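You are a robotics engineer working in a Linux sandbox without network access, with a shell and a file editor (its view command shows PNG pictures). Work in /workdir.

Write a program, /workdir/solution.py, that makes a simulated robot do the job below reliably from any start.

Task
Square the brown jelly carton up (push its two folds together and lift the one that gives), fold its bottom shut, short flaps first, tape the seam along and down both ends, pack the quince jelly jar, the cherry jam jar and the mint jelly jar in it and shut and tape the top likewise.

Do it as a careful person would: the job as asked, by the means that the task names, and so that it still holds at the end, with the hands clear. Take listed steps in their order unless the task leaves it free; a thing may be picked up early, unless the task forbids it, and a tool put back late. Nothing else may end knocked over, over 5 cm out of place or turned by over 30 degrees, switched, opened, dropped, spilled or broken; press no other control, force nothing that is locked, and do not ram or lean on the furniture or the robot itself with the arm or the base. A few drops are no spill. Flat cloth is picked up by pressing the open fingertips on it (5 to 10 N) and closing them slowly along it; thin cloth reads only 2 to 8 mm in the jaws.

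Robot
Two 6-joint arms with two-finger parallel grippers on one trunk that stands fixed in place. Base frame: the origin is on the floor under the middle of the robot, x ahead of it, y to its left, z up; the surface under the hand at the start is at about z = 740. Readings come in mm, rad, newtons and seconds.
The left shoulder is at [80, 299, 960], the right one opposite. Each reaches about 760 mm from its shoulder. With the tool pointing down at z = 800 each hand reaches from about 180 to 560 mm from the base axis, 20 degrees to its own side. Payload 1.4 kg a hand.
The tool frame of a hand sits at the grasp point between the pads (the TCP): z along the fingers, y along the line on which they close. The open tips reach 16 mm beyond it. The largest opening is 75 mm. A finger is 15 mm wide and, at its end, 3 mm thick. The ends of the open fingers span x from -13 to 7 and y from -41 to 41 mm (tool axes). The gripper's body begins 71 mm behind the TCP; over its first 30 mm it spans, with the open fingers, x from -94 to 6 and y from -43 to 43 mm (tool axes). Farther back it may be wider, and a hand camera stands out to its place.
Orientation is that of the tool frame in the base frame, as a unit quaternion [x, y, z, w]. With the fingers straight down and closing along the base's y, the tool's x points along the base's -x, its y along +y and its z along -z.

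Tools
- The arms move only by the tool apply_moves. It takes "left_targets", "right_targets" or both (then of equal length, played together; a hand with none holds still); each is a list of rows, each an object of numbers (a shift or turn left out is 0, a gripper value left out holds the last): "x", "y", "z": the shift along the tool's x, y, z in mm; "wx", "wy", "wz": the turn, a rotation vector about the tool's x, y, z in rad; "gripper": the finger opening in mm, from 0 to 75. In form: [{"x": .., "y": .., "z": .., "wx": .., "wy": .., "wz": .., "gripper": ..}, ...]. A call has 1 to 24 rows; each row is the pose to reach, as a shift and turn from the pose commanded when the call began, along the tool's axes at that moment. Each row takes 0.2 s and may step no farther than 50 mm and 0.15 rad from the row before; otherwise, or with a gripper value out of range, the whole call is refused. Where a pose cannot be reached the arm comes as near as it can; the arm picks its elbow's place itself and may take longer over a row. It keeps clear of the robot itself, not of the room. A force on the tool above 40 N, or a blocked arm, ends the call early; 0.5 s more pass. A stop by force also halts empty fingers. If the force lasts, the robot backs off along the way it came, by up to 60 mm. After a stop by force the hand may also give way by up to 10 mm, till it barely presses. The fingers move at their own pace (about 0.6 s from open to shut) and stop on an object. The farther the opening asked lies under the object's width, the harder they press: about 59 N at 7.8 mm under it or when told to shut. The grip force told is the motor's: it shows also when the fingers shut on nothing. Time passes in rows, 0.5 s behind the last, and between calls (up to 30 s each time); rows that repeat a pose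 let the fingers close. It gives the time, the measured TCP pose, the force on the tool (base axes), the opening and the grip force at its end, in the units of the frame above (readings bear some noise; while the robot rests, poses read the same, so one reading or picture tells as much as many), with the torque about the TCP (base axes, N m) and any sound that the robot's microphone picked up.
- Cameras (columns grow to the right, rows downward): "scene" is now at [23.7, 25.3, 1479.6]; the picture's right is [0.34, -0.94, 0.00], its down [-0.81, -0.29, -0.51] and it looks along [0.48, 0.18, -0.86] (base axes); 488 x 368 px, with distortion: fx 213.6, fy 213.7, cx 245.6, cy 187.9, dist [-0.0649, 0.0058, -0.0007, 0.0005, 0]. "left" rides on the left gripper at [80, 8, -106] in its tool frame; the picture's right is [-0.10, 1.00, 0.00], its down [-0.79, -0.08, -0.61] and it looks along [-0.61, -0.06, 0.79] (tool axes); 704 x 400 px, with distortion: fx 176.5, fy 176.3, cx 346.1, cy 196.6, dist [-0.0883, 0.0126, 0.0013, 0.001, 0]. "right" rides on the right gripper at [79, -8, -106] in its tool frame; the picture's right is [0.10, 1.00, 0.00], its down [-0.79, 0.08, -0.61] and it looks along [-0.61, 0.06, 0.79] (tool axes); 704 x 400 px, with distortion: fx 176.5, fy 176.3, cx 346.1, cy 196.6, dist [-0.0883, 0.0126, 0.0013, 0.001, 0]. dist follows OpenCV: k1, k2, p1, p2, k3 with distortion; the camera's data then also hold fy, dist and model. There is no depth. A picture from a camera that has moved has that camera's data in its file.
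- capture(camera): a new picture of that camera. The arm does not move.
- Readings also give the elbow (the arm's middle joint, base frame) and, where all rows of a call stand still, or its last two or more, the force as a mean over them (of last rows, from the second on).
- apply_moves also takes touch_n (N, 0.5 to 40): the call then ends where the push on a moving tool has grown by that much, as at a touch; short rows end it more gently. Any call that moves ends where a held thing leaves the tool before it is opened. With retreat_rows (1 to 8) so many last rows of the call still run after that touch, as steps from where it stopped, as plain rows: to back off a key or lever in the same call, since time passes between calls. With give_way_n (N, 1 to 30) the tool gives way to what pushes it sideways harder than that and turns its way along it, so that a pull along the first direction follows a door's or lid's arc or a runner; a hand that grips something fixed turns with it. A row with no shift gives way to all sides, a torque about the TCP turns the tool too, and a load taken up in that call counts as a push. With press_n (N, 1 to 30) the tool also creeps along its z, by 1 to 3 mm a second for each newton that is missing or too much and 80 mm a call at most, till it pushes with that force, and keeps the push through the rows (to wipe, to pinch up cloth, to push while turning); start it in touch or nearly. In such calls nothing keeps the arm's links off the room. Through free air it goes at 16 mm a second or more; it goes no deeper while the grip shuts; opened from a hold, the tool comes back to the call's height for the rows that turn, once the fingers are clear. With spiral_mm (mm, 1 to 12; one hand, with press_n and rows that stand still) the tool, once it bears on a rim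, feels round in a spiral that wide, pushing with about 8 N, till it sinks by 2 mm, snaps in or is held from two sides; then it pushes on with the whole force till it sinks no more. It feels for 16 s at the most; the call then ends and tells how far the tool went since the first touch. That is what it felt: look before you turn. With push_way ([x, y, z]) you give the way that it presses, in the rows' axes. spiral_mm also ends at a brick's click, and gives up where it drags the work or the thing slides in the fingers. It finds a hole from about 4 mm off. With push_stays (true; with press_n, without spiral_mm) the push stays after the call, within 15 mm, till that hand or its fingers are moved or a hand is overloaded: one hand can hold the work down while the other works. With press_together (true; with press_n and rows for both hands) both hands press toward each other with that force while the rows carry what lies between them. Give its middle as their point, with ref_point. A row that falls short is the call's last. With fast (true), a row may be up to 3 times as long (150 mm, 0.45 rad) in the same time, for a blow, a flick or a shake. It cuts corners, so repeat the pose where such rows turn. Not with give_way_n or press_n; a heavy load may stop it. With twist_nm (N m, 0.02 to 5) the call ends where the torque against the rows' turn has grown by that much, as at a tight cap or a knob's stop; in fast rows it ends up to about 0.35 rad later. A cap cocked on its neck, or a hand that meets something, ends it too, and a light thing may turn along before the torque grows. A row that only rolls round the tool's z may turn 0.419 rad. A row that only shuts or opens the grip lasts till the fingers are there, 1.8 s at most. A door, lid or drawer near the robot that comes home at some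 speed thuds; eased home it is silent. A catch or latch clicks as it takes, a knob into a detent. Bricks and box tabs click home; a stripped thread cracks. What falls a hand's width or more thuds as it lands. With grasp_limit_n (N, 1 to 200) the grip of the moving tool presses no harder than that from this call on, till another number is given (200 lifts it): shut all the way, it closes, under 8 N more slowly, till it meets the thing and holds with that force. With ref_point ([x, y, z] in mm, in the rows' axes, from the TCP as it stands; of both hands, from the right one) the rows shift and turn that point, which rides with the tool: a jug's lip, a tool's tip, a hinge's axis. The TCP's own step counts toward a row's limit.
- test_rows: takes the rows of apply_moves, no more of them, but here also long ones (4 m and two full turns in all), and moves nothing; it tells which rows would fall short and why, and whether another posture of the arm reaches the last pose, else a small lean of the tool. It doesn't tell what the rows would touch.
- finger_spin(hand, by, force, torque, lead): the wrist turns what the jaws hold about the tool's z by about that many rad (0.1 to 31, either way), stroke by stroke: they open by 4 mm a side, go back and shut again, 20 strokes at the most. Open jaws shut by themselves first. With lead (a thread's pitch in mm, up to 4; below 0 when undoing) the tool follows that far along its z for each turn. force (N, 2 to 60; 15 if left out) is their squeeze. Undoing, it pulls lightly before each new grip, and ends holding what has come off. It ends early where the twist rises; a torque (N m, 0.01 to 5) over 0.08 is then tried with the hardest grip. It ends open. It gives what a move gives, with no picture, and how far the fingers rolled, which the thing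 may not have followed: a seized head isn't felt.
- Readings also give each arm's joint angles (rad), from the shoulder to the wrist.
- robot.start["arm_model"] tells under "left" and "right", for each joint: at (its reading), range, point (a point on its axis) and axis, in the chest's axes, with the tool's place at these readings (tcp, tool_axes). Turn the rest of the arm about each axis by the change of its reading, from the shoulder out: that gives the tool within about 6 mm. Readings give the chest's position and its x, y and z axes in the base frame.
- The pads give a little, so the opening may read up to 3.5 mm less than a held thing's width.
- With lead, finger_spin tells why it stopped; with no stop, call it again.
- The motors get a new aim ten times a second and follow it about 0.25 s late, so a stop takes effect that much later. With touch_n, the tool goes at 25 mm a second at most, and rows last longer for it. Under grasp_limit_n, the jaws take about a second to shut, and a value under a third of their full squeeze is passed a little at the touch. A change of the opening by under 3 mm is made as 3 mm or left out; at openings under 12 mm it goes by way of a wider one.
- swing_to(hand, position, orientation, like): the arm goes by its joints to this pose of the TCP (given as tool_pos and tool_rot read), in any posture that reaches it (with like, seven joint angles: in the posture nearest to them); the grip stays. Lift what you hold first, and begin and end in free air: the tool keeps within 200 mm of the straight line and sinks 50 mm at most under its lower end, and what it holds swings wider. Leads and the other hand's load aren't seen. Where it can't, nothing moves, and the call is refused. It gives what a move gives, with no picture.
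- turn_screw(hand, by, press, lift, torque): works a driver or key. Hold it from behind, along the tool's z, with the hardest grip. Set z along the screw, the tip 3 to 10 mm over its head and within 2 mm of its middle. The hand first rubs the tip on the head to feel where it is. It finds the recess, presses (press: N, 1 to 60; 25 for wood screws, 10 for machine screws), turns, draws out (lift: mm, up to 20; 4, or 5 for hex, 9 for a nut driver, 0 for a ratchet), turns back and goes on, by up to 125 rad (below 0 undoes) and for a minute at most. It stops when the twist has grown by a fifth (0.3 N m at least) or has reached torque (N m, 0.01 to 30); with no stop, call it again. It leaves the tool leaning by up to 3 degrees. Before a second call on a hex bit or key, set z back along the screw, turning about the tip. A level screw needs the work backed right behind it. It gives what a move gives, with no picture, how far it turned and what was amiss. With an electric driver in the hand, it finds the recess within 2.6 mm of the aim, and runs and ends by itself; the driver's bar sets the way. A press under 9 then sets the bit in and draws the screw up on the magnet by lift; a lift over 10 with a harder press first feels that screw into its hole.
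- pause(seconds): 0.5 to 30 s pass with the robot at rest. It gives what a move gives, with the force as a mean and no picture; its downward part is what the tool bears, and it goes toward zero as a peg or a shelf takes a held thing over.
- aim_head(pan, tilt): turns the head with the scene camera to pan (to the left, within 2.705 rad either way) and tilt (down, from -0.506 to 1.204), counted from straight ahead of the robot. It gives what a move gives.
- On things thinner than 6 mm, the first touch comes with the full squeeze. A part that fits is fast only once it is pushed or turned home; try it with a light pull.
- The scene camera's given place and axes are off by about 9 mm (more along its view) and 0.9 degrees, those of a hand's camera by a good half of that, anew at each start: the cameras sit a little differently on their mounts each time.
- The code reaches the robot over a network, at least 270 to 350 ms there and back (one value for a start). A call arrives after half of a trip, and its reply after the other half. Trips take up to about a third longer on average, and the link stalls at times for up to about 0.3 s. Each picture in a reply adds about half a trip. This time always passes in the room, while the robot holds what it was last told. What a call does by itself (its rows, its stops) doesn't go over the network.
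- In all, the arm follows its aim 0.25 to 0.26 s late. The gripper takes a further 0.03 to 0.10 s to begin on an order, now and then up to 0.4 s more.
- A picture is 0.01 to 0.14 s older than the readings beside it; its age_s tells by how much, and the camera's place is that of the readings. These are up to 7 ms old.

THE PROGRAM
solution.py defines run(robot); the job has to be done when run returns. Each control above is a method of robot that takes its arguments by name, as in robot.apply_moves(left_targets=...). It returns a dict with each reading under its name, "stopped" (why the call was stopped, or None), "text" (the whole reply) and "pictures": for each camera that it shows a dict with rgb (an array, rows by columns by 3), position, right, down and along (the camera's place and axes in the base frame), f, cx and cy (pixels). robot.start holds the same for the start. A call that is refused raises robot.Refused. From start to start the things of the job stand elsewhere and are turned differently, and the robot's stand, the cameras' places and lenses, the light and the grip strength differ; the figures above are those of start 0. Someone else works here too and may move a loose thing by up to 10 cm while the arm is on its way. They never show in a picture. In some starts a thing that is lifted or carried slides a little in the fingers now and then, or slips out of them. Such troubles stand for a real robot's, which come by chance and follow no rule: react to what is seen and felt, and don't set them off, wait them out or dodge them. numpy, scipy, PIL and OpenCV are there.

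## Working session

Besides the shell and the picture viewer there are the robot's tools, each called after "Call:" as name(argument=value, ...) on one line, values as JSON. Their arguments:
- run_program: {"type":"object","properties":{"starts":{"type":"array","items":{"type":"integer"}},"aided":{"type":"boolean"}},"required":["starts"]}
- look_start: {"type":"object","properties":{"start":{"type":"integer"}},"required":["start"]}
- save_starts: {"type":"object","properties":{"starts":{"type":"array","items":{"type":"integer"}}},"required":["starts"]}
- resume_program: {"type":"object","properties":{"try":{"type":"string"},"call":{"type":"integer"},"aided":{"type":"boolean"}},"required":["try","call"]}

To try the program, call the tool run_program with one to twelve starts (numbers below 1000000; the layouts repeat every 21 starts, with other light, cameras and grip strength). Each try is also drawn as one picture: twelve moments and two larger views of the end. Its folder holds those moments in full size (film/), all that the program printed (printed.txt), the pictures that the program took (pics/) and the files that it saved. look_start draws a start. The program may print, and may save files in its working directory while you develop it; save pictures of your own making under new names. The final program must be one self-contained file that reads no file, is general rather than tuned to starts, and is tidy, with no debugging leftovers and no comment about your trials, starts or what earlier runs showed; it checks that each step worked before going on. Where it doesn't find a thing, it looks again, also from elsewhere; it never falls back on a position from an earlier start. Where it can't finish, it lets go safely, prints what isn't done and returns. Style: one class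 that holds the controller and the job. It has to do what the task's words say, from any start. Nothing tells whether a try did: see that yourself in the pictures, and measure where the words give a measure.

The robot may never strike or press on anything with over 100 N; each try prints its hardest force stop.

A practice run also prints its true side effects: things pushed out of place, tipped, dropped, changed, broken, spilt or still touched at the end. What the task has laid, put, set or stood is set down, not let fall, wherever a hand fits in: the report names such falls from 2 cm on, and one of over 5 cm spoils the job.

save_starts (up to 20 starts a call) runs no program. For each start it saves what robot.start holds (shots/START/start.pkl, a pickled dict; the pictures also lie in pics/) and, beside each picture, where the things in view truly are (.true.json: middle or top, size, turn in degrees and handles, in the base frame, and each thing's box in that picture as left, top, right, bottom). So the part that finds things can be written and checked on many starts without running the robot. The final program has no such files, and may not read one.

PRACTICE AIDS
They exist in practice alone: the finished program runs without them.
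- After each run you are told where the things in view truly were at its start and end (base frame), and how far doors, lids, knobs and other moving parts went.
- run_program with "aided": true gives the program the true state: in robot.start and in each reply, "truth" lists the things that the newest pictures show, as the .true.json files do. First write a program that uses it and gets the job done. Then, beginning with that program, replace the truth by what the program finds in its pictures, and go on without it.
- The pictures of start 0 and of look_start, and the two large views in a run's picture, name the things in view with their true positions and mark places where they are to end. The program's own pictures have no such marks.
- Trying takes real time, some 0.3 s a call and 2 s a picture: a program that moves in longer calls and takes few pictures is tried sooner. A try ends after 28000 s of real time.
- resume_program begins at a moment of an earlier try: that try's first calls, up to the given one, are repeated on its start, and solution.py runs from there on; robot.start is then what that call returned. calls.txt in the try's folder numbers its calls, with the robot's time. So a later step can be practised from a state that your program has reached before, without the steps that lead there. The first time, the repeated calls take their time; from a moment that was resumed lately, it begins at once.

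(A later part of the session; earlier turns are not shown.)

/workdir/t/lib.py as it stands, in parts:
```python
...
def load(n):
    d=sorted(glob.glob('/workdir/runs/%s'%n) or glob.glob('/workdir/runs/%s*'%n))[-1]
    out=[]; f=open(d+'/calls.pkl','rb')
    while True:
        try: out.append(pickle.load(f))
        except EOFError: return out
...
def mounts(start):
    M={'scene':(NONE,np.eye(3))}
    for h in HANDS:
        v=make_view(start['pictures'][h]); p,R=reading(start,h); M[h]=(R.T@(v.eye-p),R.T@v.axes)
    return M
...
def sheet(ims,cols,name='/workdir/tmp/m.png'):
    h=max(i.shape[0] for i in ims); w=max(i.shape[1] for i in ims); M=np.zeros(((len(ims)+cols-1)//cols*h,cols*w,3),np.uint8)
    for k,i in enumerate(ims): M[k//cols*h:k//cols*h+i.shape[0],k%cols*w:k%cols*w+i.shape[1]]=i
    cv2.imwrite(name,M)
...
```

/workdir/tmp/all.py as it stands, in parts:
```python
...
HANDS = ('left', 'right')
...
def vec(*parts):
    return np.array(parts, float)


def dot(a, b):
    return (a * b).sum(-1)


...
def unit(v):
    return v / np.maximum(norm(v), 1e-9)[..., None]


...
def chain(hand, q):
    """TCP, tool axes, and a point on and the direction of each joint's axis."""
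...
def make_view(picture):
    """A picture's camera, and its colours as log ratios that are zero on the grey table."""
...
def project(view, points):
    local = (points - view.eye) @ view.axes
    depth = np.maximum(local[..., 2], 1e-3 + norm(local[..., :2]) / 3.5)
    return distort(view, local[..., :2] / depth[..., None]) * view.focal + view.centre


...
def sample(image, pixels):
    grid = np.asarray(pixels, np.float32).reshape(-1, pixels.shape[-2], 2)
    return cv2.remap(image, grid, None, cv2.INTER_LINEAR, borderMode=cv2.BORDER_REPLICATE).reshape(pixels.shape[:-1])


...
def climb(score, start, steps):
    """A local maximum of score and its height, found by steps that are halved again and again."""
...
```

```bash
cd /workdir && cat dev/hook.py build.sh t/lib.py v.py; ls t dev
```

```text
import pickle, glob, os, traceback, time, json
import sys, types
sys.modules['waymod'] = types.ModuleType('waymod'); sys.modules['waymod'].Way = Way; Way.__module__ = 'waymod'
np.set_printoptions(precision=1, suppress=True, linewidth=200)
START = int(os.getcwd().split('start')[-1].split('_')[0]) if 'start' in os.getcwd() else -1


class Rec:
    def __init__(s, robot):
        s._r = robot; s.start = robot.start; s.Refused = robot.Refused; s._f = open('calls.pkl', 'wb'); s.n = 0; s.truth = robot.start.get('truth', [])
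        s._dump('start', {}, robot.start)
    def _dump(s, name, kw, r):
        pickle.dump((name, kw, r), s._f); s._f.flush()
    def __getattr__(s, name):
        def f(**kw):
            try: r = getattr(s._r, name)(**kw)
            except s.Refused as e:
                LOG('REFUSED', name, str(e)[:300]); raise
            s.n += 1; s._dump(name, kw, r)
            if 'truth' in r: s.truth = r['truth']
            extra = [l for l in r['text'].split('\n') if not l.startswith(('left_', 'right_', 'chest', 'head', 'clock', 'stops so far')) and 'joints allow' not in l and l.strip() and l.replace('rip', '').strip(', ') != 'heard:']
            if name != 'capture' and (extra or r.get('stopped')): LOG('   !! #%d' % s.n, name, str(r.get('stopped'))[:200], [e[:220] for e in extra])
            return r
        return f


LOGF = None
def LOG(*a): print(*a, file=LOGF, flush=True)


def true_state(things, psi_hint=None):
    T = {t['name'].replace('brown jelly carton ', ''): t for t in things}
    a = [T[k]['now'] if k != 'back wall' else 180 - T[k]['now'] for k in ('left wall', 'right wall', 'back wall') if k in T]
    deg = a[0] if a else 90; e = vec(cos(deg), 0, sin(deg)); mid = {'front': -75 * e, 'right': 110 * EX, 'back': 75 * e, 'left': -110 * EX}; A = []; B = []; fl = []
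    for k, m in mid.items():
        h = 50.5 if k in ('front', 'back') else 46.75
        if k + ' wall' in T: A.append(m * 1.015); B.append(T[k + ' wall']['centre'])
        for e2, sg in (('bottom', -1), ('top', 1)):
            n = '%s %s flap' % (k, e2)
            if n in T: A.append(m + sg * h * EY); B.append(T[n]['pivot']); fl.append('%s%s=%d' % (k[0], e2[0], T[n]['now']))
    if 'brown jelly carton' in T: A.append(mid['front']); B.append(T['brown jelly carton']['centre'])
    if len(A) < 3: return None
    A = np.array(A); B = np.array(B, float); R = Rotation.align_vectors(B - B.mean(0), A - A.mean(0))[0].as_matrix(); o = B.mean(0) - R @ A.mean(0)
    psi = bearing(R[:, 0]) if abs(R[2, 0]) < .9 else bearing(R[:, 1]) - 90
    if psi_hint is not None: psi = psi_hint + wrap(psi - psi_hint, 180)
    return o, psi, deg, np.degrees(np.arccos(np.abs(R[2]).max())), ' '.join(f for f in fl if not f.endswith('=0'))


class Dev(CartonPacker):
    verbose = False
    def tr(self):
        t = true_state(self.robot.truth, self.carton[2])
        return 'true %s %.1f open %.0f tilt %.0f %s' % t if t else ''
    def tthings(self):
        return ' '.join('%s%s%s' % (t['name'].split()[0][:4], np.array(t['centre']).astype(int), ('t%d' % t['tilt'] if t.get('tilt') else '') + ('y%d' % t['yaw'] if 'gun' in t['name'] else '')) for t in self.robot.truth if 'jar' in t['name'] or 'gun' in t['name'])
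    def measure(self, view):
        f = super().measure(view)
        LOG('  #%d measure %s %.2f %s' % (self.robot.n, view.name, f[0], f[1]), f[2][:4], '|', self.tr()); return f
    def read_flaps(self, *a):
        f = super().read_flaps(*a); LOG('  flaps', f, self.tr()); return f
    def find_jars(self):
        super().find_jars(); LOG('  #%d jars' % self.robot.n, *['%s%s' % (k[:4], v[:2]) for k, v in self.jars.items()], '|', self.tthings())
    def find_gun(self):
        super().find_gun(); LOG('  #%d gun' % self.robot.n, self.gun[0], '%.0f' % bearing(self.gun[1][:, 0]), self.gun[1][2, 2], '|', self.tthings())
    def pick(self, hand, way, *a):
        LOG('  #%d pick' % self.robot.n, hand, way.p, 'z', way.R[:, 2].round(2).tolist(), '|', self.tthings())
        super().pick(hand, way, *a); LOG('    width', self.opening(hand))
    def release(self, hand, way):
        LOG('  #%d release' % self.robot.n, hand, way.p, 'width', self.opening(hand)); super().release(hand, way)
    def route(self, hand, start, end, opening):
        t = time.process_time(); r = super().route(hand, start, end, opening)
        if len(r) > 2 or time.process_time() - t > 1: LOG('  route', hand, len(r), '%.1fs' % (time.process_time() - t), chain(hand, end)[0])
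        return r
    def aim(self, hand, q, forces=()):
        m = np.minimum(q - LOWER, UPPER - q)
        if m.min() < self.worst[0]: self.worst = (m.min(), hand, m.argmin(), chain(hand, q)[0])
        return super().aim(hand, q, forces)
    def play(self, tracks, **o):
        if self.worst[0] < 0: LOG('  LIMIT %.2f' % self.worst[0], *self.worst[1:])
        self.worst = (9,)
        super().play(tracks, **o)
        if self.verbose: LOG('    #%d' % self.robot.n, *['%s %s lag %s' % (h[0], self.goal[h].p.round(), (self.felt(h) - self.goal[h].p - self.goal[h].R @ TIP).round()) for h in tracks], self.tr())
    def withdraw(self):
        try: super().withdraw()
        except Exception as e:
            LOG('WITHDRAW FAILED', e); raise
    def survey(self):
        super().survey(); LOG('  site', self.site)
        cv2.imwrite('map.png', np.dstack([np.minimum(self.table, 255), np.minimum(self.free * 2, 255), 255 * (self.table > 0)]).astype(np.uint8)[::-1, ::-1])
    def work(self, first=0, last=99):
        self.worst = (9,); self.first = first; self.last = last; self.index = first - 1
        super().work()
    def steps(self):
        return super().steps()[self.first:self.last]
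    def attempt(self, step, *a):
        self.index += 1
        pickle.dump(({k: v for k, v in self.__dict__.items() if k != 'robot'}, self.robot.n), open('state_%02d.pkl' % self.index, 'wb'))
        LOG('== %d %s call %d t=%.0f cpu=%.0f' % (self.index, CartonPacker.steps(self)[self.index][0], self.robot.n, self.reading['clock'], time.process_time()))
        self.verbose = self.index in VERBOSE
        return super().attempt(self.logged(step), *a)
    def logged(self, step):
        def f(*a):
            try: step(*a)
            except Exception as e:
                LOG('TROUBLE #%d' % self.robot.n, str(e)[:200], ['%s:%d' % (f.name, f.lineno) for f in traceback.extract_tb(sys.exc_info()[2])][1:]); raise
        return f


def run(robot):
    global LOGF
    LOGF = open('log.txt', 'w')
    job = Dev(Rec(robot)) if not RESUME else Dev.__new__(Dev)
    first = 0
    if RESUME:
        job.robot = Rec(robot); first = RESUME[1]
        state, job.robot.n = pickle.load(open(glob.glob('/workdir/runs/%s/state_%02d.pkl' % RESUME)[0], 'rb'))
        job.__dict__.update(state)
    try:
        job.work(first, LAST)
    except Exception:
        LOG(traceback.format_exc()); raise
    job.index += 1
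    pickle.dump(({k: v for k, v in job.__dict__.items() if k != 'robot'}, job.robot.n), open('state_%02d.pkl' % job.index, 'wb'))
    LOG('== END call %d t=%.0f' % (job.robot.n, job.reading['clock']))
#!/bin/bash
# build.sh final | build.sh dev "LAST=5; RESUME=('063_start6',3); VERBOSE=(6,)"
cd /workdir; cat src/a_geometry.py src/b_vision.py src/c_ways.py src/d_job.py src/e_steps.py > solution.py
if [ "$1" = dev ]; then cat dev/hook.py >> solution.py; echo "LAST=99; RESUME=None; VERBOSE=(); $2" >> solution.py; fi
python3 -m py_compile solution.py; wc -l solution.py
import pickle,glob,sys,time
exec(open('/workdir/src/a_geometry.py').read()); exec(open('/workdir/src/b_vision.py').read())
np.set_printoptions(precision=1,suppress=True,linewidth=190)
def load(n):
    d=sorted(glob.glob('/workdir/runs/%s'%n) or glob.glob('/workdir/runs/%s*'%n))[-1]
    out=[]; f=open(d+'/calls.pkl','rb')
    while True:
        try: out.append(pickle.load(f))
        except EOFError: return out
def reading(r,h): return np.array(r[h+'_tool_pos']),Rotation.from_quat(r[h+'_tool_rot']).as_matrix()
def mounts(start):
    M={'scene':(NONE,np.eye(3))}
    for h in HANDS:
        v=make_view(start['pictures'][h]); p,R=reading(start,h); M[h]=(R.T@(v.eye-p),R.T@v.axes)
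    return M
def view_of(pic,name,last,M,est):
    v=make_view(pic); v.name=name; v.mount=M[name]; v.told=(v.eye,v.axes); v.loads=[]; v.rgb=pic['rgb']
    if name!='scene':
        R=v.axes@M[name][1].T; v.q=solve(name,v.eye-R@M[name][0],R)[0]
    place_camera(v,est); C=[];Rr=[]
    for h in HANDS:
        c,r=arm_balls(true_chain(h,est[PARTS[h]],solve(h,*reading(last,h))[0]),last[h+'_grip_width'])
        if h==name: c,r=c[:8],r[:8]
        C.append(c);Rr.append(r)
    v.balls=(np.concatenate(C),np.concatenate(Rr)); return v
def truth_flat(r):
    for t in r.get('truth',[]):
        if t['name']=='brown jelly carton inside':
            return np.r_[(np.array(t['top'])+turn(UP,t['yaw'])@[75,44,0])[:2],t['yaw']]
def draw(v,panels,im=None,sc=2):
    im=cv2.resize(v.rgb[...,::-1].copy(),None,fx=sc,fy=sc,interpolation=cv2.INTER_CUBIC)
    rim,lift,pts,across,off=match_outline(v,panels,3)
    for p,o in zip(project(v,pts),off): cv2.circle(im,tuple(np.round((p+.5)*sc-.5).astype(int)),1,(0,255,0) if abs(o)<1.2 else (0,0,255),-1)
    return im
def sheet(ims,cols,name='/workdir/tmp/m.png'):
    h=max(i.shape[0] for i in ims); w=max(i.shape[1] for i in ims); M=np.zeros(((len(ims)+cols-1)//cols*h,cols*w,3),np.uint8)
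    for k,i in enumerate(ims): M[k//cols*h:k//cols*h+i.shape[0],k%cols*w:k%cols*w+i.shape[1]]=i
    cv2.imwrite(name,M)
def truth_state(r,psi_hint=None):
    """stance, state from the truth; unknown flaps nan"""
    T={t['name'].replace('brown jelly carton ',''):t for t in r.get('truth',[])}
    a=[T[k]['now'] if k!='back wall' else 180-T[k]['now'] for k in('left wall','right wall','back wall') if k in T]
    deg=a[0] if a else 90; e=vec(cos(deg),0,sin(deg)); mid={'front':-75*e,'right':110*EX,'back':75*e,'left':-110*EX}; A=[];B=[];fl=[]
    for k,m in mid.items():
        h=50.5 if k in('front','back') else 46.75
        if k+' wall' in T: A.append(m*1.015); B.append(T[k+' wall']['centre'])
        for e2,sg in(('bottom',-1),('top',1)):
            n='%s %s flap'%(k,e2)
            if n in T: A.append(m+sg*h*EY); B.append(T[n]['pivot']); fl.append((np.array(T[n]['pivot']),T[n]['now']))
    if 'brown jelly carton' in T: A.append(mid['front']); B.append(T['brown jelly carton']['centre'])
    if len(A)<3: return None,None
    A=np.array(A);B=np.array(B,float); R=Rotation.align_vectors(B-B.mean(0),A-A.mean(0))[0].as_matrix(); o=B.mean(0)-R@A.mean(0)
    if R[2,2]>.99: stance='lying'; psi=bearing(R[:,0])
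    elif abs(R[2,1])>.99:
        stance='stilted' if o[2]>830 else 'upright'; psi=bearing(R[:,0])
        if psi_hint is not None: psi=psi_hint+wrap(psi-psi_hint,180)
        else: psi=psi%180 if psi%180>45 else psi%180+180
        if R[2,1]<0: deg=180-deg
    elif abs(R[2,0])>.99: stance='on end'; psi=bearing(R[:,1])-90
    else: return 'tilted',np.r_[o,deg]
    st=np.r_[o[:2],psi,deg,np.zeros(8)]; P=carton_panels(stance,st); hinge=P[4:,0]+P[4:,1]/2; st[4:]=np.nan
    for p,now in fl: st[4+norm(hinge-p).argmin()]=now
    if abs(carton_middle(stance,st)[2]-o[2])>6: return 'lifted',np.r_[o,deg]
    return stance,st
import json
def start_views(cams=('scene','left','right')):
    for k in range(20):
        S=pickle.load(open('/workdir/shots/%d/start.pkl'%k,'rb')); M=mounts(S)
        for cam in cams:
            yield 's%d'%k,view_of(S['pictures'][cam],cam,S,M,np.zeros(54)),json.load(open('/workdir/shots/%d/pics/000_%s.true.json'%(k,cam)))['things']
def run_views(run,cams=('scene','left','right')):
    D=load(run); M=mounts(D[0][2])
    for name,kw,r in D:
        if 'left_tool_pos' in r: last=r
        if name=='capture' and kw['camera'] in cams: yield run,view_of(r['pictures'][kw['camera']],kw['camera'],last,M,np.zeros(54)),r['truth']
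#!/usr/bin/env python3
"""v.py run cols scale name[:x0,y0,x1,y1] ...  (hand pictures are turned by 180 degrees; crop applies after turning)"""
import sys,glob,cv2,numpy as np
run=sorted(glob.glob('/workdir/runs/%s*'%sys.argv[1]))[-1] if sys.argv[1]!='L' else sorted(glob.glob('/workdir/runs/*'),key=lambda x:int(x.split('/')[-1].split('_')[0]))[-1]
cols=int(sys.argv[2]); sc=float(sys.argv[3]); ims=[]
for a in sys.argv[4:]:
    n,_,crop=a.partition(':')
    for f in sorted(glob.glob(run+'/pics/'+n+'*.png')) or sorted(glob.glob(run+'/'+n+'*.png')):
        if '000_' in f and n.startswith('*'): continue
        i=cv2.imread(f)
        if '/pics/' in f and 'scene' not in f: i=cv2.rotate(i,cv2.ROTATE_180)
        if crop:
            x0,y0,x1,y1=map(int,crop.split(',')); i=i[y0:y1,x0:x1]
        i=cv2.resize(i,None,fx=sc,fy=sc,interpolation=cv2.INTER_CUBIC if sc>1 else cv2.INTER_AREA)
        cv2.putText(i,f.split('/')[-1][:-4],(3,14),cv2.FONT_HERSHEY_SIMPLEX,0.5,(0,255,255),1)
        ims.append(i)
h=max(i.shape[0] for i in ims); w=max(i.shape[1] for i in ims); rows=(len(ims)+cols-1)//cols
M=np.zeros((rows*h,min(cols,len(ims))*w,3),np.uint8)
for k,i in enumerate(ims):
    r,c=divmod(k,cols); M[r*h:r*h+i.shape[0],c*w:c*w+i.shape[1]]=i
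cv2.imwrite('/workdir/tmp/m.png',M); print(run,len(ims),M.shape)
dev:
an.py
arm.py
base.py
blk.py
cal.json
calib.py
calib2.py
calib3.py
calib4.py
e1.py
e10.py
e11.py
e12.py
e13.py
e14.py
e15.py
e16.py
e17.py
e18.py
e19.py
e2.py
e20.py
e21.py
e22.py
e23.py
e24.py
e25.py
e26.py
e27.py
e28.py
e29.py
e3.py
e30.py
e31.py
e32.py
e33.py
e34.py
e4.py
e5.py
e6.py
e7.py
e8.py
e9.py
fric.py
give.py
gunw.py
hook.py
kin.py
kp.py
lag.py
rep.py
s1.py
s2.py
s3.py
s4.py
s5.py
s6.py
t2.py
top.py
tr.py
vis.py
vw.py

t:
dry.py
k1.py
k2.py
lib.py
new.py
t1.py
t10.py
t2.py
t3.py
t4.py
t5.py
t6.py
t7.py
t8.py
t9.py
```

```bash
cd /workdir && cut -c1-260 runs/064_start6/log.txt | head -70; cat dev/e4.py
```

```text
== 0 find the carton call 0 t=0 cpu=0
  #6 measure scene 0.98 lying [ 479.7  -42.6 -104.     2. ] | true [460.1 -47.5 748.2] -103.9 open 2 tilt 0 
== 1 calibrate call 7 t=8 cpu=1
  #8 measure scene 0.98 lying [ 479.8  -42.8 -104.     2. ] | true [460.1 -47.5 748.2] -103.9 open 2 tilt 0 
  #35 measure scene 0.98 lying [ 479.7  -42.8 -104.     2. ] | true [460.  -47.6 746.5] -103.9 open 2 tilt 2 
  #37 measure scene 0.96 lying [ 470.2  -49.2 -103.7    1.9] | true [460.1 -47.5 746.5] -103.9 open 2 tilt 1 
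  #64 measure scene 0.97 lying [ 470.2  -49.1 -103.7    1.8] | true [460.1 -47.5 746.5] -103.9 open 2 tilt 1 
== 2 find the jars and the tape gun call 65 t=120 cpu=4
  #75 jars quin[519.8 241.5] cher[632.1 -10.4] mint[ 336.4 -270. ] | quin[517 249 776] cher[635  -6 776] mint[ 336 -267  776] blue[ 539 -406  769]y10
  #76 gun [ 541.4 -408.6  769. ] 11 1.0 | quin[517 249 776] cher[635  -6 776] mint[ 336 -267  776] blue[ 539 -406  769]y10
  site [0. 0. 0.]
== 3 find a place for the tape gun call 76 t=128 cpu=5
== 4 make room call 76 t=128 cpu=5
  #77 measure scene 0.96 lying [ 463.1  -52.6 -104.3    1.8] | 
  #82 jars quin[519.9 239.5] cher[633.  -10.4] mint[ 336.4 -270. ] | quin[517 249 776] cher[635  -6 776] mint[ 336 -267  776] blue[ 539 -406  769]y10
  #85 pick right [ 335.1 -271.   785. ] z [0.0, 0.0, -1.0] | quin[517 249 776] cher[635  -6 776] mint[ 336 -267  776] blue[ 539 -406  769]y10
    width 53.2
  #91 release right [ 260. -420.  785.] width 53.2
  #99 pick left [520.6 241.6 785. ] z [-0.0, 0.0, -1.0] | quin[517 249 776] cher[635  -6 776] mint[ 263 -419  776] blue[ 539 -406  769]y10
TROUBLE #103 the grip missed ['slide:1276', 'clear_jars:1220', 'shift_jar:1188', 'take_jar:1172', 'pick:1772', 'pick:923']
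  #107 measure scene 0.97 lying [ 463.1  -52.6 -104.3    1.7] | true [460.  -47.4 746.4] -103.9 open 2 tilt 2 
  #116 jars quin[534.6 251.4] cher[633.8 -10. ] mint[ 262.8 -421.8] | quin[594 213 767]t90 cher[635  -6 776] mint[ 263 -419  776] blue[ 539 -406  769]y10
TROUBLE #120 the jar is not where it was ['slide:1276', 'clear_jars:1220', 'shift_jar:1188', 'take_jar:1170']
  #123 measure scene 0.97 lying [ 463.   -52.6 -104.3    1.7] | true [460.1 -47.5 746.5] -103.9 open 2 tilt 1 
TROUBLE #154 a jar is not to be seen ['slide:1275', 'find_jars:1767', 'find_jars:1131']
  #156 measure scene 0.97 lying [ 463.1  -52.6 -104.3    1.7] | 
  #170 jars quin[ 274.5 -357.5] cher[631.9 -10.4] mint[ 262.9 -422.1] | quin[594 213 767]t90 cher[635  -6 776] mint[ 263 -419  776] blue[ 539 -406  769]y10
TROUBLE #174 the jar is not where it was ['slide:1276', 'clear_jars:1220', 'shift_jar:1188', 'take_jar:1170']
== END call 176 t=290
def run(robot):
    c=Base(robot,6)
    c.r.aim_head(pan=0,tilt=1.0)
    c.quiet=True
    carry(c,'left',[517,249],[300,560],frame([0.2,0,-1],[0,1,0]),frame([0.2,0,-1],[0,1,0]))
    carry(c,'right',[336,-267],[270,-600],z=808)
    carry(c,'left',[635,-6],[400,560],frame([0.9,-0.5,-1],[0.5,1,0]),frame([1,0.25,-1],[-0.25,1,0]))
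    c.quiet=False
    def at(o,yaw,x,z): return np.array([*o,740.])+rot(UP,yaw)@[x,0,z]
    R=frame([0.2,0,-1],[0,1,0]); loc={'left':(-60,8),'right':(210,12)}
    for h in HANDS: c.joint(h,tcp(at((478,25),-104,loc[h][0],70),R),R,0)
    P=(TIP,[0,0,-6])
    c.path({h:[(tcp(at((478,25),-104,*loc[h]),R),R,0),(tcp(at((478,25),-104,*loc[h]),R),R,0,P)] for h in HANDS},step=20)
    c.look('scene'); c.angles()
    c.path({h:[(tcp(at((400,75),-90,*loc[h]),R),R,0,P)] for h in HANDS},step=10); c.angles()
    c.path({h:[(tcp(at((400,75),-90,loc[h][0],70),R),R,0)] for h in HANDS}); c.look('scene'); c.angles()
    c.save('slid')
    t=c.truth['back wall']; t2=c.truth['left wall']; u=np.array(t['pivot'])-t2['centre']; u[2]=0; u=unit(u); o=np.array(t2['centre'])+35*u; o[2]=740
    RL=side(1,50,u); RR=side(-1,50,u)
    c.joint('left',tcp(o-125*u+50*UP,RL),RL,0); c.joint('right',tcp(o+275*u+50*UP,RR),RR,0)
    c.path({'left':[(tcp(o-125*u+1*UP,RL),RL,0)],'right':[(tcp(o+275*u+6*UP,RR),RR,0)]}); c.settle(*HANDS)
    c.look('left','right','scene'); c.save('ready')
    for f in(2,6,10,14,18,22,26,30,34):
        c.path({'left':[(tcp(o-111*u+1*UP,RL),RL,0,(TIP,f*u))],'right':[(tcp(o+261*u+6*UP,RR),RR,0,(TIP,-f*u))]}); c.angles()
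        if c.truth['left wall']['now']>8: break
    c.look('left','right','scene'); c.save('push')
```

```bash
cd /workdir && python3 - <<'E'
import cv2,numpy as np
ims=[cv2.resize(cv2.imread('runs/064_start%d/map.png'%k),None,fx=2.5,fy=2.5,interpolation=cv2.INTER_NEAREST) for k in (6,11,0)]
cv2.imwrite('tmp/m.png',np.hstack(ims))
E
ls runs/064_start11/pics | head -40 | tr '\n' ' '
```

```text
000_left.json 000_left.png 000_right.json 000_right.png 000_scene.json 000_scene.png 007_scene.json 007_scene.png 008_scene.json 008_scene.png 009_scene.json 009_scene.png 010_scene.json 010_scene.png 014_left.json 014_left.png 018_left.json 018_left.png 022_left.json 022_left.png 026_left.json 026_left.png 030_left.json 030_left.png 034_left.json 034_left.png 038_left.json 038_left.png 042_scene.json 042_scene.png 044_scene.json 044_scene.png 045_scene.json 045_scene.png 048_right.json 048_right.png 052_right.json 052_right.png 056_right.json 056_right.png 
```

View /workdir/tmp/m.png

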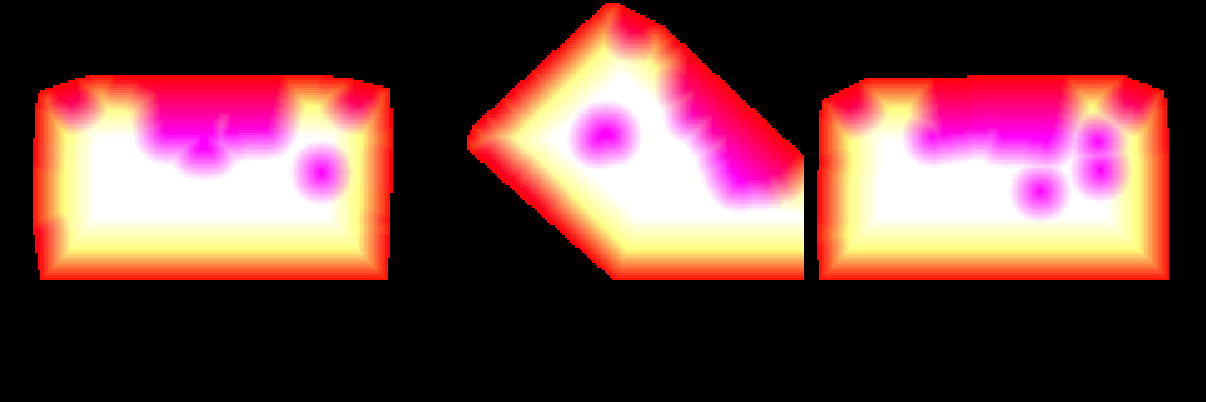

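```bash
cd /workdir && cat > t/c.py <<'E'
import sys
exec(open('/workdir/t/lib.py').read())
D=load(sys.argv[1]); a,b=int(sys.argv[2]),int(sys.argv[3]); hs=sys.argv[4] if len(sys.argv)>4 else 'lr'
for k in range(a,min(b+1,len(D))):
    n,kw,r=D[k]
    s='%d %s '%(k,n)+' '.join('%s:%d'%(x[0],len(v)) if 'targets' in x else '%s=%s'%(x,v) for x,v in kw.items() if x not in('position','orientation'))
    if 'left_tool_pos' in r:
        for h in HANDS:
            if h[0] in hs: s+=' | %s %s w%.1f F%s'%(h[0],np.array(r[h+'_tool_pos']),r[h+'_grip_width'],np.array(r[h+'_ft_force']))
    print(s,r.get('stopped') or '',' '.join('%s%s'%(t['name'][:4],np.array(t['centre']).astype(int)) for t in r.get('truth',[]) if 'jar' in t['name'] and len(sys.argv)>5))
E
python3 t/c.py 064_start6 94 106 l j; ls runs/064_start6/pics | tail -42 | grep png | tr '\n' ' '
```

```text
94 apply_moves r:2 grasp_limit_n=200 | l [ 275.8  433.2 1000.4] w74.9 F[0.  0.2 0.2]  quin[517 249 776] cher[635  -6 776] mint[ 263 -419  776]
95 apply_moves r:3 | l [ 275.8  433.2 1000.4] w74.9 F[0.4 0.5 0.1]  quin[517 249 776] cher[635  -6 776] mint[ 263 -419  776]
96 apply_moves r:5 | l [ 275.8  433.2 1000.4] w74.9 F[ 0.3 -0.4  0.8]  quin[517 249 776] cher[635  -6 776] mint[ 263 -419  776]
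97 apply_moves l:13 | l [514.2 240.7 875.4] w74.9 F[ 1.1 -0.6  1.6]  quin[517 249 776] cher[635  -6 776] mint[ 263 -419  776]
98 pause seconds=0.5 | l [514.4 241.2 875.8] w74.9 F[-1.4  0.5 -0.1]  quin[517 249 776] cher[635  -6 776] mint[ 263 -419  776]
99 capture camera=left  quin[517 249 776] cher[635  -6 776] mint[ 263 -419  776]
100 apply_moves l:4 | l [535.2 240.6 818. ] w74.9 F[-2.5 -0.1  2.6]  quin[609 218 782] cher[635  -6 776] mint[ 263 -419  776]
101 apply_moves l:1 | l [501.8 244.  782.5] w74.9 F[-7.2  0.9  0.3]  quin[594 213 767] cher[635  -6 776] mint[ 263 -419  776]
102 apply_moves l:1 | l [501.2 243.1 771.9] w74.9 F[ 1.4 -0.1  0.4]  quin[594 213 767] cher[635  -6 776] mint[ 263 -419  776]
103 apply_moves l:2 grasp_limit_n=35 | l [499.9 242.4 769.3] w0.0 F[-0.8 -0.1  0. ]  quin[594 213 767] cher[635  -6 776] mint[ 263 -419  776]
104 apply_moves l:1 r:1 | l [499.9 242.4 769.3] w0.0 F[-1.  -0.1  0.5]  quin[594 213 767] cher[635  -6 776] mint[ 263 -419  776]
105 apply_moves l:4 grasp_limit_n=200 | l [500.3 242.6 824.2] w15.0 F[ 0.4 -0.1 -1.5]  quin[594 213 767] cher[635  -6 776] mint[ 263 -419  776]
106 apply_moves l:12 | l [ 279.2  434.8 1002.5] w15.0 F[4.  0.7 1.3]  quin[594 213 767] cher[635  -6 776] mint[ 263 -419  776]
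141_scene.png 144_scene.png 145_scene.png 147_left.png 149_right.png 152_left.png 157_left.png 162_left.png 163_scene.png 167_right.png 171_right.png 175_right.png 176_scene.png 180_scene.png 181_scene.png 183_left.png 185_right.png 188_left.png 193_left.png 199_right.png 200_scene.png 
```

```bash
cd /workdir && ls runs/064_start6/pics | grep png | sed -n 25,42p | tr '\n' ' '; python3 - <<'E'
exec(open('/workdir/t/lib.py').read())
ims=[]
D=load('064_start6'); 
def pic(p,h,M):
    v=make_view(p); v.eye,v.axes=M[h]
    im=cv2.resize(p['rgb'][...,::-1].copy(),None,fx=4,fy=4,interpolation=cv2.INTER_CUBIC)
    for s in (1,-1):
        for x in (-13,-3,7):
            for y in (37.5,41):
                q=project(v,vec(x,s*y,16)); cv2.circle(im,tuple(np.round((q+.5)*4-.5).astype(int)),2,(0,0,255),-1)
    return cv2.rotate(im[4*0:4*260,4*210:4*490],cv2.ROTATE_180)
M=mounts(D[0][2])
ims.append(pic(D[99][2]['pictures']['left'],'left',M)); 
for k in (3,):
    S=pickle.load(open('/workdir/shots/%d/start.pkl'%k,'rb')); ims.append(pic(S['pictures']['left'],'left',mounts(S)))
sheet([cv2.resize(i,None,fx=.75,fy=.75,interpolation=cv2.INTER_AREA) for i in ims],2)
E
```

```text
079_scene.png 081_scene.png 083_left.png 085_right.png 086_scene.png 088_left.png 090_right.png 091_scene.png 092_scene.png 093_scene.png 095_left.png 097_right.png 101_right.png 117_left.png 127_scene.png 128_scene.png 130_left.png 132_right.png 
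```

View /workdir/tmp/m.png

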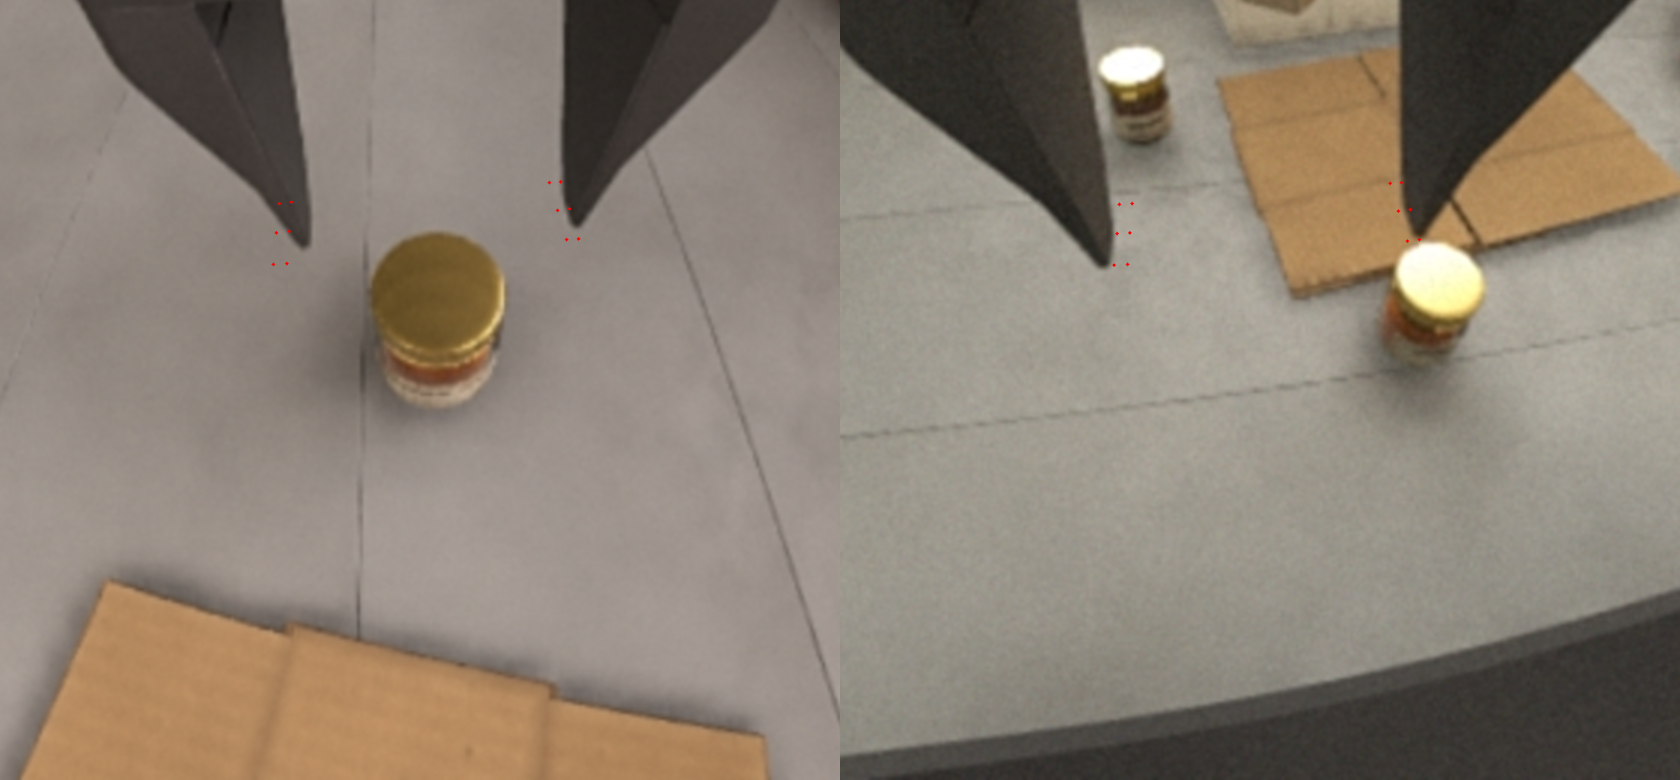

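```bash
cd /workdir && python3 - <<'E'
exec(open('/workdir/t/lib.py').read())
np.set_printoptions(precision=3)
D=load('064_start6')
for k in range(96,104):
    n,kw,r=D[k]
    if 'left_tool_pos' in r:
        q=np.delete(r['left_joint angles'],2); print(k,n,q,chain('left',q)[0].round(1),chain('left',q)[1][:,2].round(3),r['clock'])
        if k in(100,101,102): 
            for row in kw['left_targets']: print('     ',{a:round(b,3) for a,b in row.items()})
print(D[100][2]['text'])
st,n=pickle.load(open('runs/064_start6/state_04.pkl','rb')) if 0 else (None,None)
E
```

```text
96 apply_moves [-0.435  0.086  1.665  1.412  1.618 -0.532] [ 275.1  433.3 1000.2] [-0.039  0.034 -0.999] 154.9
97 apply_moves [0.047 0.798 1.122 1.234 1.606 1.569] [514.4 240.3 875.3] [-0.011  0.036 -0.999] 158.4
98 pause [0.045 0.796 1.122 1.234 1.607 1.567] [514.6 241.3 876.2] [-0.009  0.037 -0.999] 159.7
100 apply_moves [0.042 0.853 1.257 0.958 1.597 1.569] [535.5 240.2 818.8] [ 0.075  0.023 -0.997] 161.9
      {'x': 0.316, 'y': -0.423, 'z': 19.517, 'wx': -0.0, 'wy': -0.0, 'wz': 0.0, 'gripper': 75.0}
      {'x': 0.632, 'y': -0.836, 'z': 39.038, 'wx': -0.0, 'wy': -0.0, 'wz': 0.0, 'gripper': 75.0}
      {'x': 0.947, 'y': -1.24, 'z': 58.563, 'wx': -0.0, 'wy': -0.0, 'wz': 0.0, 'gripper': 75.0}
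      {'x': 1.262, 'y': -1.635, 'z': 78.09, 'wx': -0.0, 'wy': -0.0, 'wz': 0.0, 'gripper': 75.0}
101 apply_moves [0.045 0.913 1.295 1.007 1.618 1.574] [501.8 243.8 782.5] [-0.071  0.05  -0.996] 162.9
      {'x': 0.073, 'y': 14.691, 'z': 14.981, 'wx': -0.062, 'wy': -0.01, 'wz': 0.004, 'gripper': 75.0}
102 apply_moves [0.047 0.927 1.312 0.972 1.618 1.576] [501.9 242.9 772.3] [-0.067  0.05  -0.996] 163.9
      {'x': 0.639, 'y': -0.463, 'z': 11.935, 'wx': -0.0, 'wy': -0.0, 'wz': 0.0, 'gripper': 75.0}
103 apply_moves [0.049 0.932 1.314 0.972 1.621 1.576] [500.1 242.6 769.7] [-0.074  0.054 -0.996] 167.1
clock: 161.9
left_tool_pos: [535.2, 240.6, 818.0]
left_tool_rot: [-0.691, 0.722, -0.017, 0.034]
left_ft_force: [-2.5, -0.1, 2.6]
left_moment: [0.01, -0.01, 0.01]
left_grip_width: 74.9
left_finger_force: 0.1
left_joint angles: [0.042, 0.853, 0.0, 1.257, 0.958, 1.597, 1.569]
left_elbow: [279.0, 291.0, 1133.1]
right_tool_pos: [278.4, -427.3, 1001.1]
right_tool_rot: [0.016, 1.0, -0.002, 0.014]
right_ft_force: [-1.7, 0.2, -0.3]
right_moment: [0.03, -0.03, 0.0]
right_grip_width: 74.9
right_finger_force: 0.2
right_joint angles: [-0.461, 0.056, 0.0, 1.681, 1.381, 1.562, -0.429]
right_elbow: [91.0, -315.1, 1224.0]
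left joints allow a turn about the tool's z of: [3.665, -0.349]
chest position: [-0.1, -0.1, 960.1]
chest axes: [[1.0, 0.0, 0.0001], [0.0, 1.0, 0.0], [-0.0001, 0.0, 1.0]]
head pan, tilt: [0.0, 1.0]
```

```bash
cd /workdir && python3 - <<'E'
exec(open('/workdir/t/lib.py').read())
ims=[]
for run in ('064_start6','064_start11','064_start0'):
    D=load(run); M=mounts(D[0][2])
    for h in HANDS:
        P=[r['pictures'][h] for n,kw,r in D[:66] if n=='capture' and kw['camera']==h]
        L=np.mean([make_view(p).light for p in P],0); v=make_view(P[0]); v.eye,v.axes=M[h]
        im=np.clip((L-2.5)*80,0,255).astype(np.uint8)
        im=cv2.cvtColor(cv2.resize(im,None,fx=5,fy=5,interpolation=cv2.INTER_CUBIC),cv2.COLOR_GRAY2BGR)
        for s in (1,-1):
            for x in (-3,2,7):
                q=project(v,vec(x,s*39,16)); cv2.circle(im,tuple(np.round((q+.5)*5-.5).astype(int)),2,(0,0,255),-1)
        ims.append(cv2.rotate(im[5*165:5*240,5*270:5*430],cv2.ROTATE_180)); print(len(P),v.focal,v.centre,M[h][0])
sheet(ims,2)
E
```

```text
7 [176.5 176.3] [346.1 196.6] [  79.3    7.2 -105.3]
7 [176.5 176.3] [346.1 196.6] [  79.8   -7.8 -105.9]
8 [176.5 176.3] [346.1 196.6] [  79.9    7.1 -105.6]
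7 [176.5 176.3] [346.1 196.6] [  79.4   -8.  -105.7]
7 [176.5 176.3] [346.1 196.6] [  80.     8.5 -105.3]
7 [176.5 176.3] [346.1 196.6] [  79.3   -7.8 -105.1]
```

View /workdir/tmp/m.png

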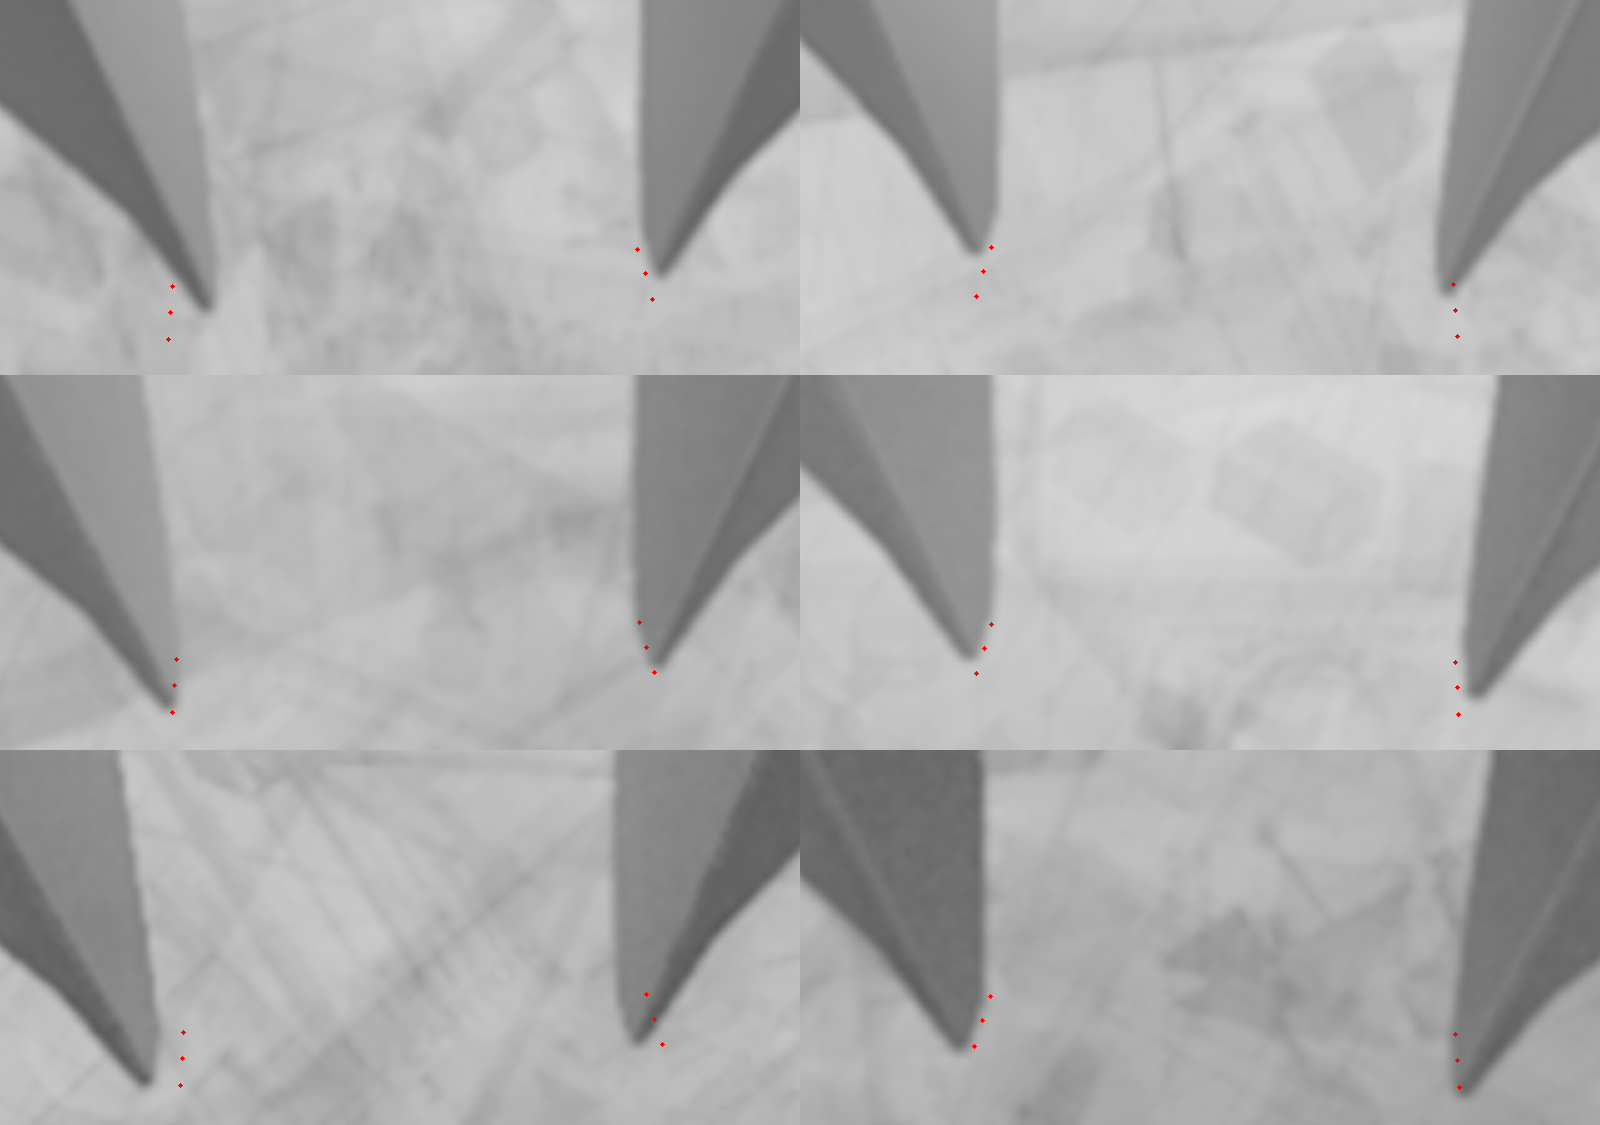

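```bash
cd /workdir && cat > t/tip.py <<'E'
exec(open('/workdir/t/lib.py').read())
np.set_printoptions(precision=2)
def tipfind(view,light,s,T=vec(4,39,16),B=vec(0,0.62,-1)):
    m=vec(1,s,1); t=np.arange(1.5,8,1.)[:,None]
    tip=project(view,T*m)
    e1=project(view,(T+t*vec(-1,0,0)+vec(0,-1.5,0))*m)-tip; e2=project(view,(T+2*t*unit(B)+vec(0,1.0,0))*m)-tip
    def nrm(e,other):
        n=unit(e[-1]-e[0])[::-1]*[1,-1]; return n*-np.sign(dot(n,other[-1]-e[0]))
    pts=np.r_[e1,e2]; N=np.r_[np.tile(nrm(e1,e2),(len(e1),1)),np.tile(nrm(e2,e1),(len(e2),1))]
    ax=-unit(unit(e1[-1])+unit(e2[-1]))
    def score(p): return np.mean(np.tanh((sample(light,p[...,None,:]+pts+N)-sample(light,p[...,None,:]+pts-N))/0.5),-1)+0.3*np.tanh((sample(light,p[...,None,:]+ax[None]*2)-sample(light,p[...,None,:]-ax[None]*2))[...,0]/0.5)
    g=tip+np.array(list(product(np.arange(-14,15.),repeat=2))); p,h=climb(score,g[score(g).argmax()],vec(.5,.5))
    return p,h,tip,pts
if __name__=='__main__':
  R=[];ims=[]
  for k in range(20):
    S=pickle.load(open('/workdir/shots/%d/start.pkl'%k,'rb')); M=mounts(S)
    for h in HANDS:
        v=make_view(S['pictures'][h]); v.eye,v.axes=M[h]; o=[]
        for s in (1,-1):
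            p,sc,tip,pts=tipfind(v,v.light,s); o+=[*(p-tip),sc]
            if k<8:
                c=np.round(p).astype(int); im=cv2.resize(S['pictures'][h]['rgb'][c[1]-8:c[1]+22,c[0]-15:c[0]+15,::-1].copy(),None,fx=6,fy=6,interpolation=cv2.INTER_CUBIC)
                for q in np.r_[pts,[[0,0]]]+p-c+[15,8]: cv2.circle(im,tuple(np.round((q+.5)*6-.5).astype(int)),1,(0,0,255),-1)
                ims.append(im)
        R.append(o)
  R=np.array(R); print(R.round(1)[:12]); ok=(R[:,2]>.5)&(R[:,5]>.5); print(ok.sum())
  for j in (0,1):
    Q=R[j::2][ok[j::2]]; print(HANDS[j],Q.mean(0),Q.std(0),'sep',(Q[:,0]-Q[:,3]).mean(),(Q[:,0]-Q[:,3]).std(),'roll',(Q[:,1]-Q[:,4]).mean(),(Q[:,1]-Q[:,4]).std())
  sheet(ims,8)
E
python3 t/tip.py
```

```text
[[  6.1  -2.    0.8   4.8  -1.8   0.8]
 [  2.8  -2.4   0.9  -0.2  -3.6   0.7]
 [  6.1   8.6   0.4  -0.6   4.3   1.1]
 [  8.2  -1.6   1.    8.1  -3.    0.8]
 [  9.1  -1.9   1.    5.9  -1.5   0.9]
 [ -1.4  -1.    1.   -2.4   0.9   1. ]
 [  5.2  -1.5   1.   -1.9   0.3   0.9]
 [ -1.3   1.6   0.9   2.    2.1   0.8]
 [  2.8 -11.1   0.7  -6.3  -4.2   1. ]
 [ -6.8  -4.6   0.9   0.5  -3.9   0.8]
 [  3.5  -0.9   0.7   1.6  -0.9   1. ]
 [  0.6   9.6   0.8   3.6  10.    0.7]]
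38
left [-1.68 -2.05  0.83 -3.32 -1.25  0.97] [6.42 4.52 0.09 5.47 4.01 0.09] sep 1.6319444444444444 4.391530718607025 roll -0.8020833333333334 1.670470918716569
right [-0.16 -0.47  0.92  1.04 -0.47  0.85] [4.39 3.72 0.07 4.16 3.92 0.09] sep -1.203125 3.9720151430822868 roll 0.003125 0.9869213098697381
```

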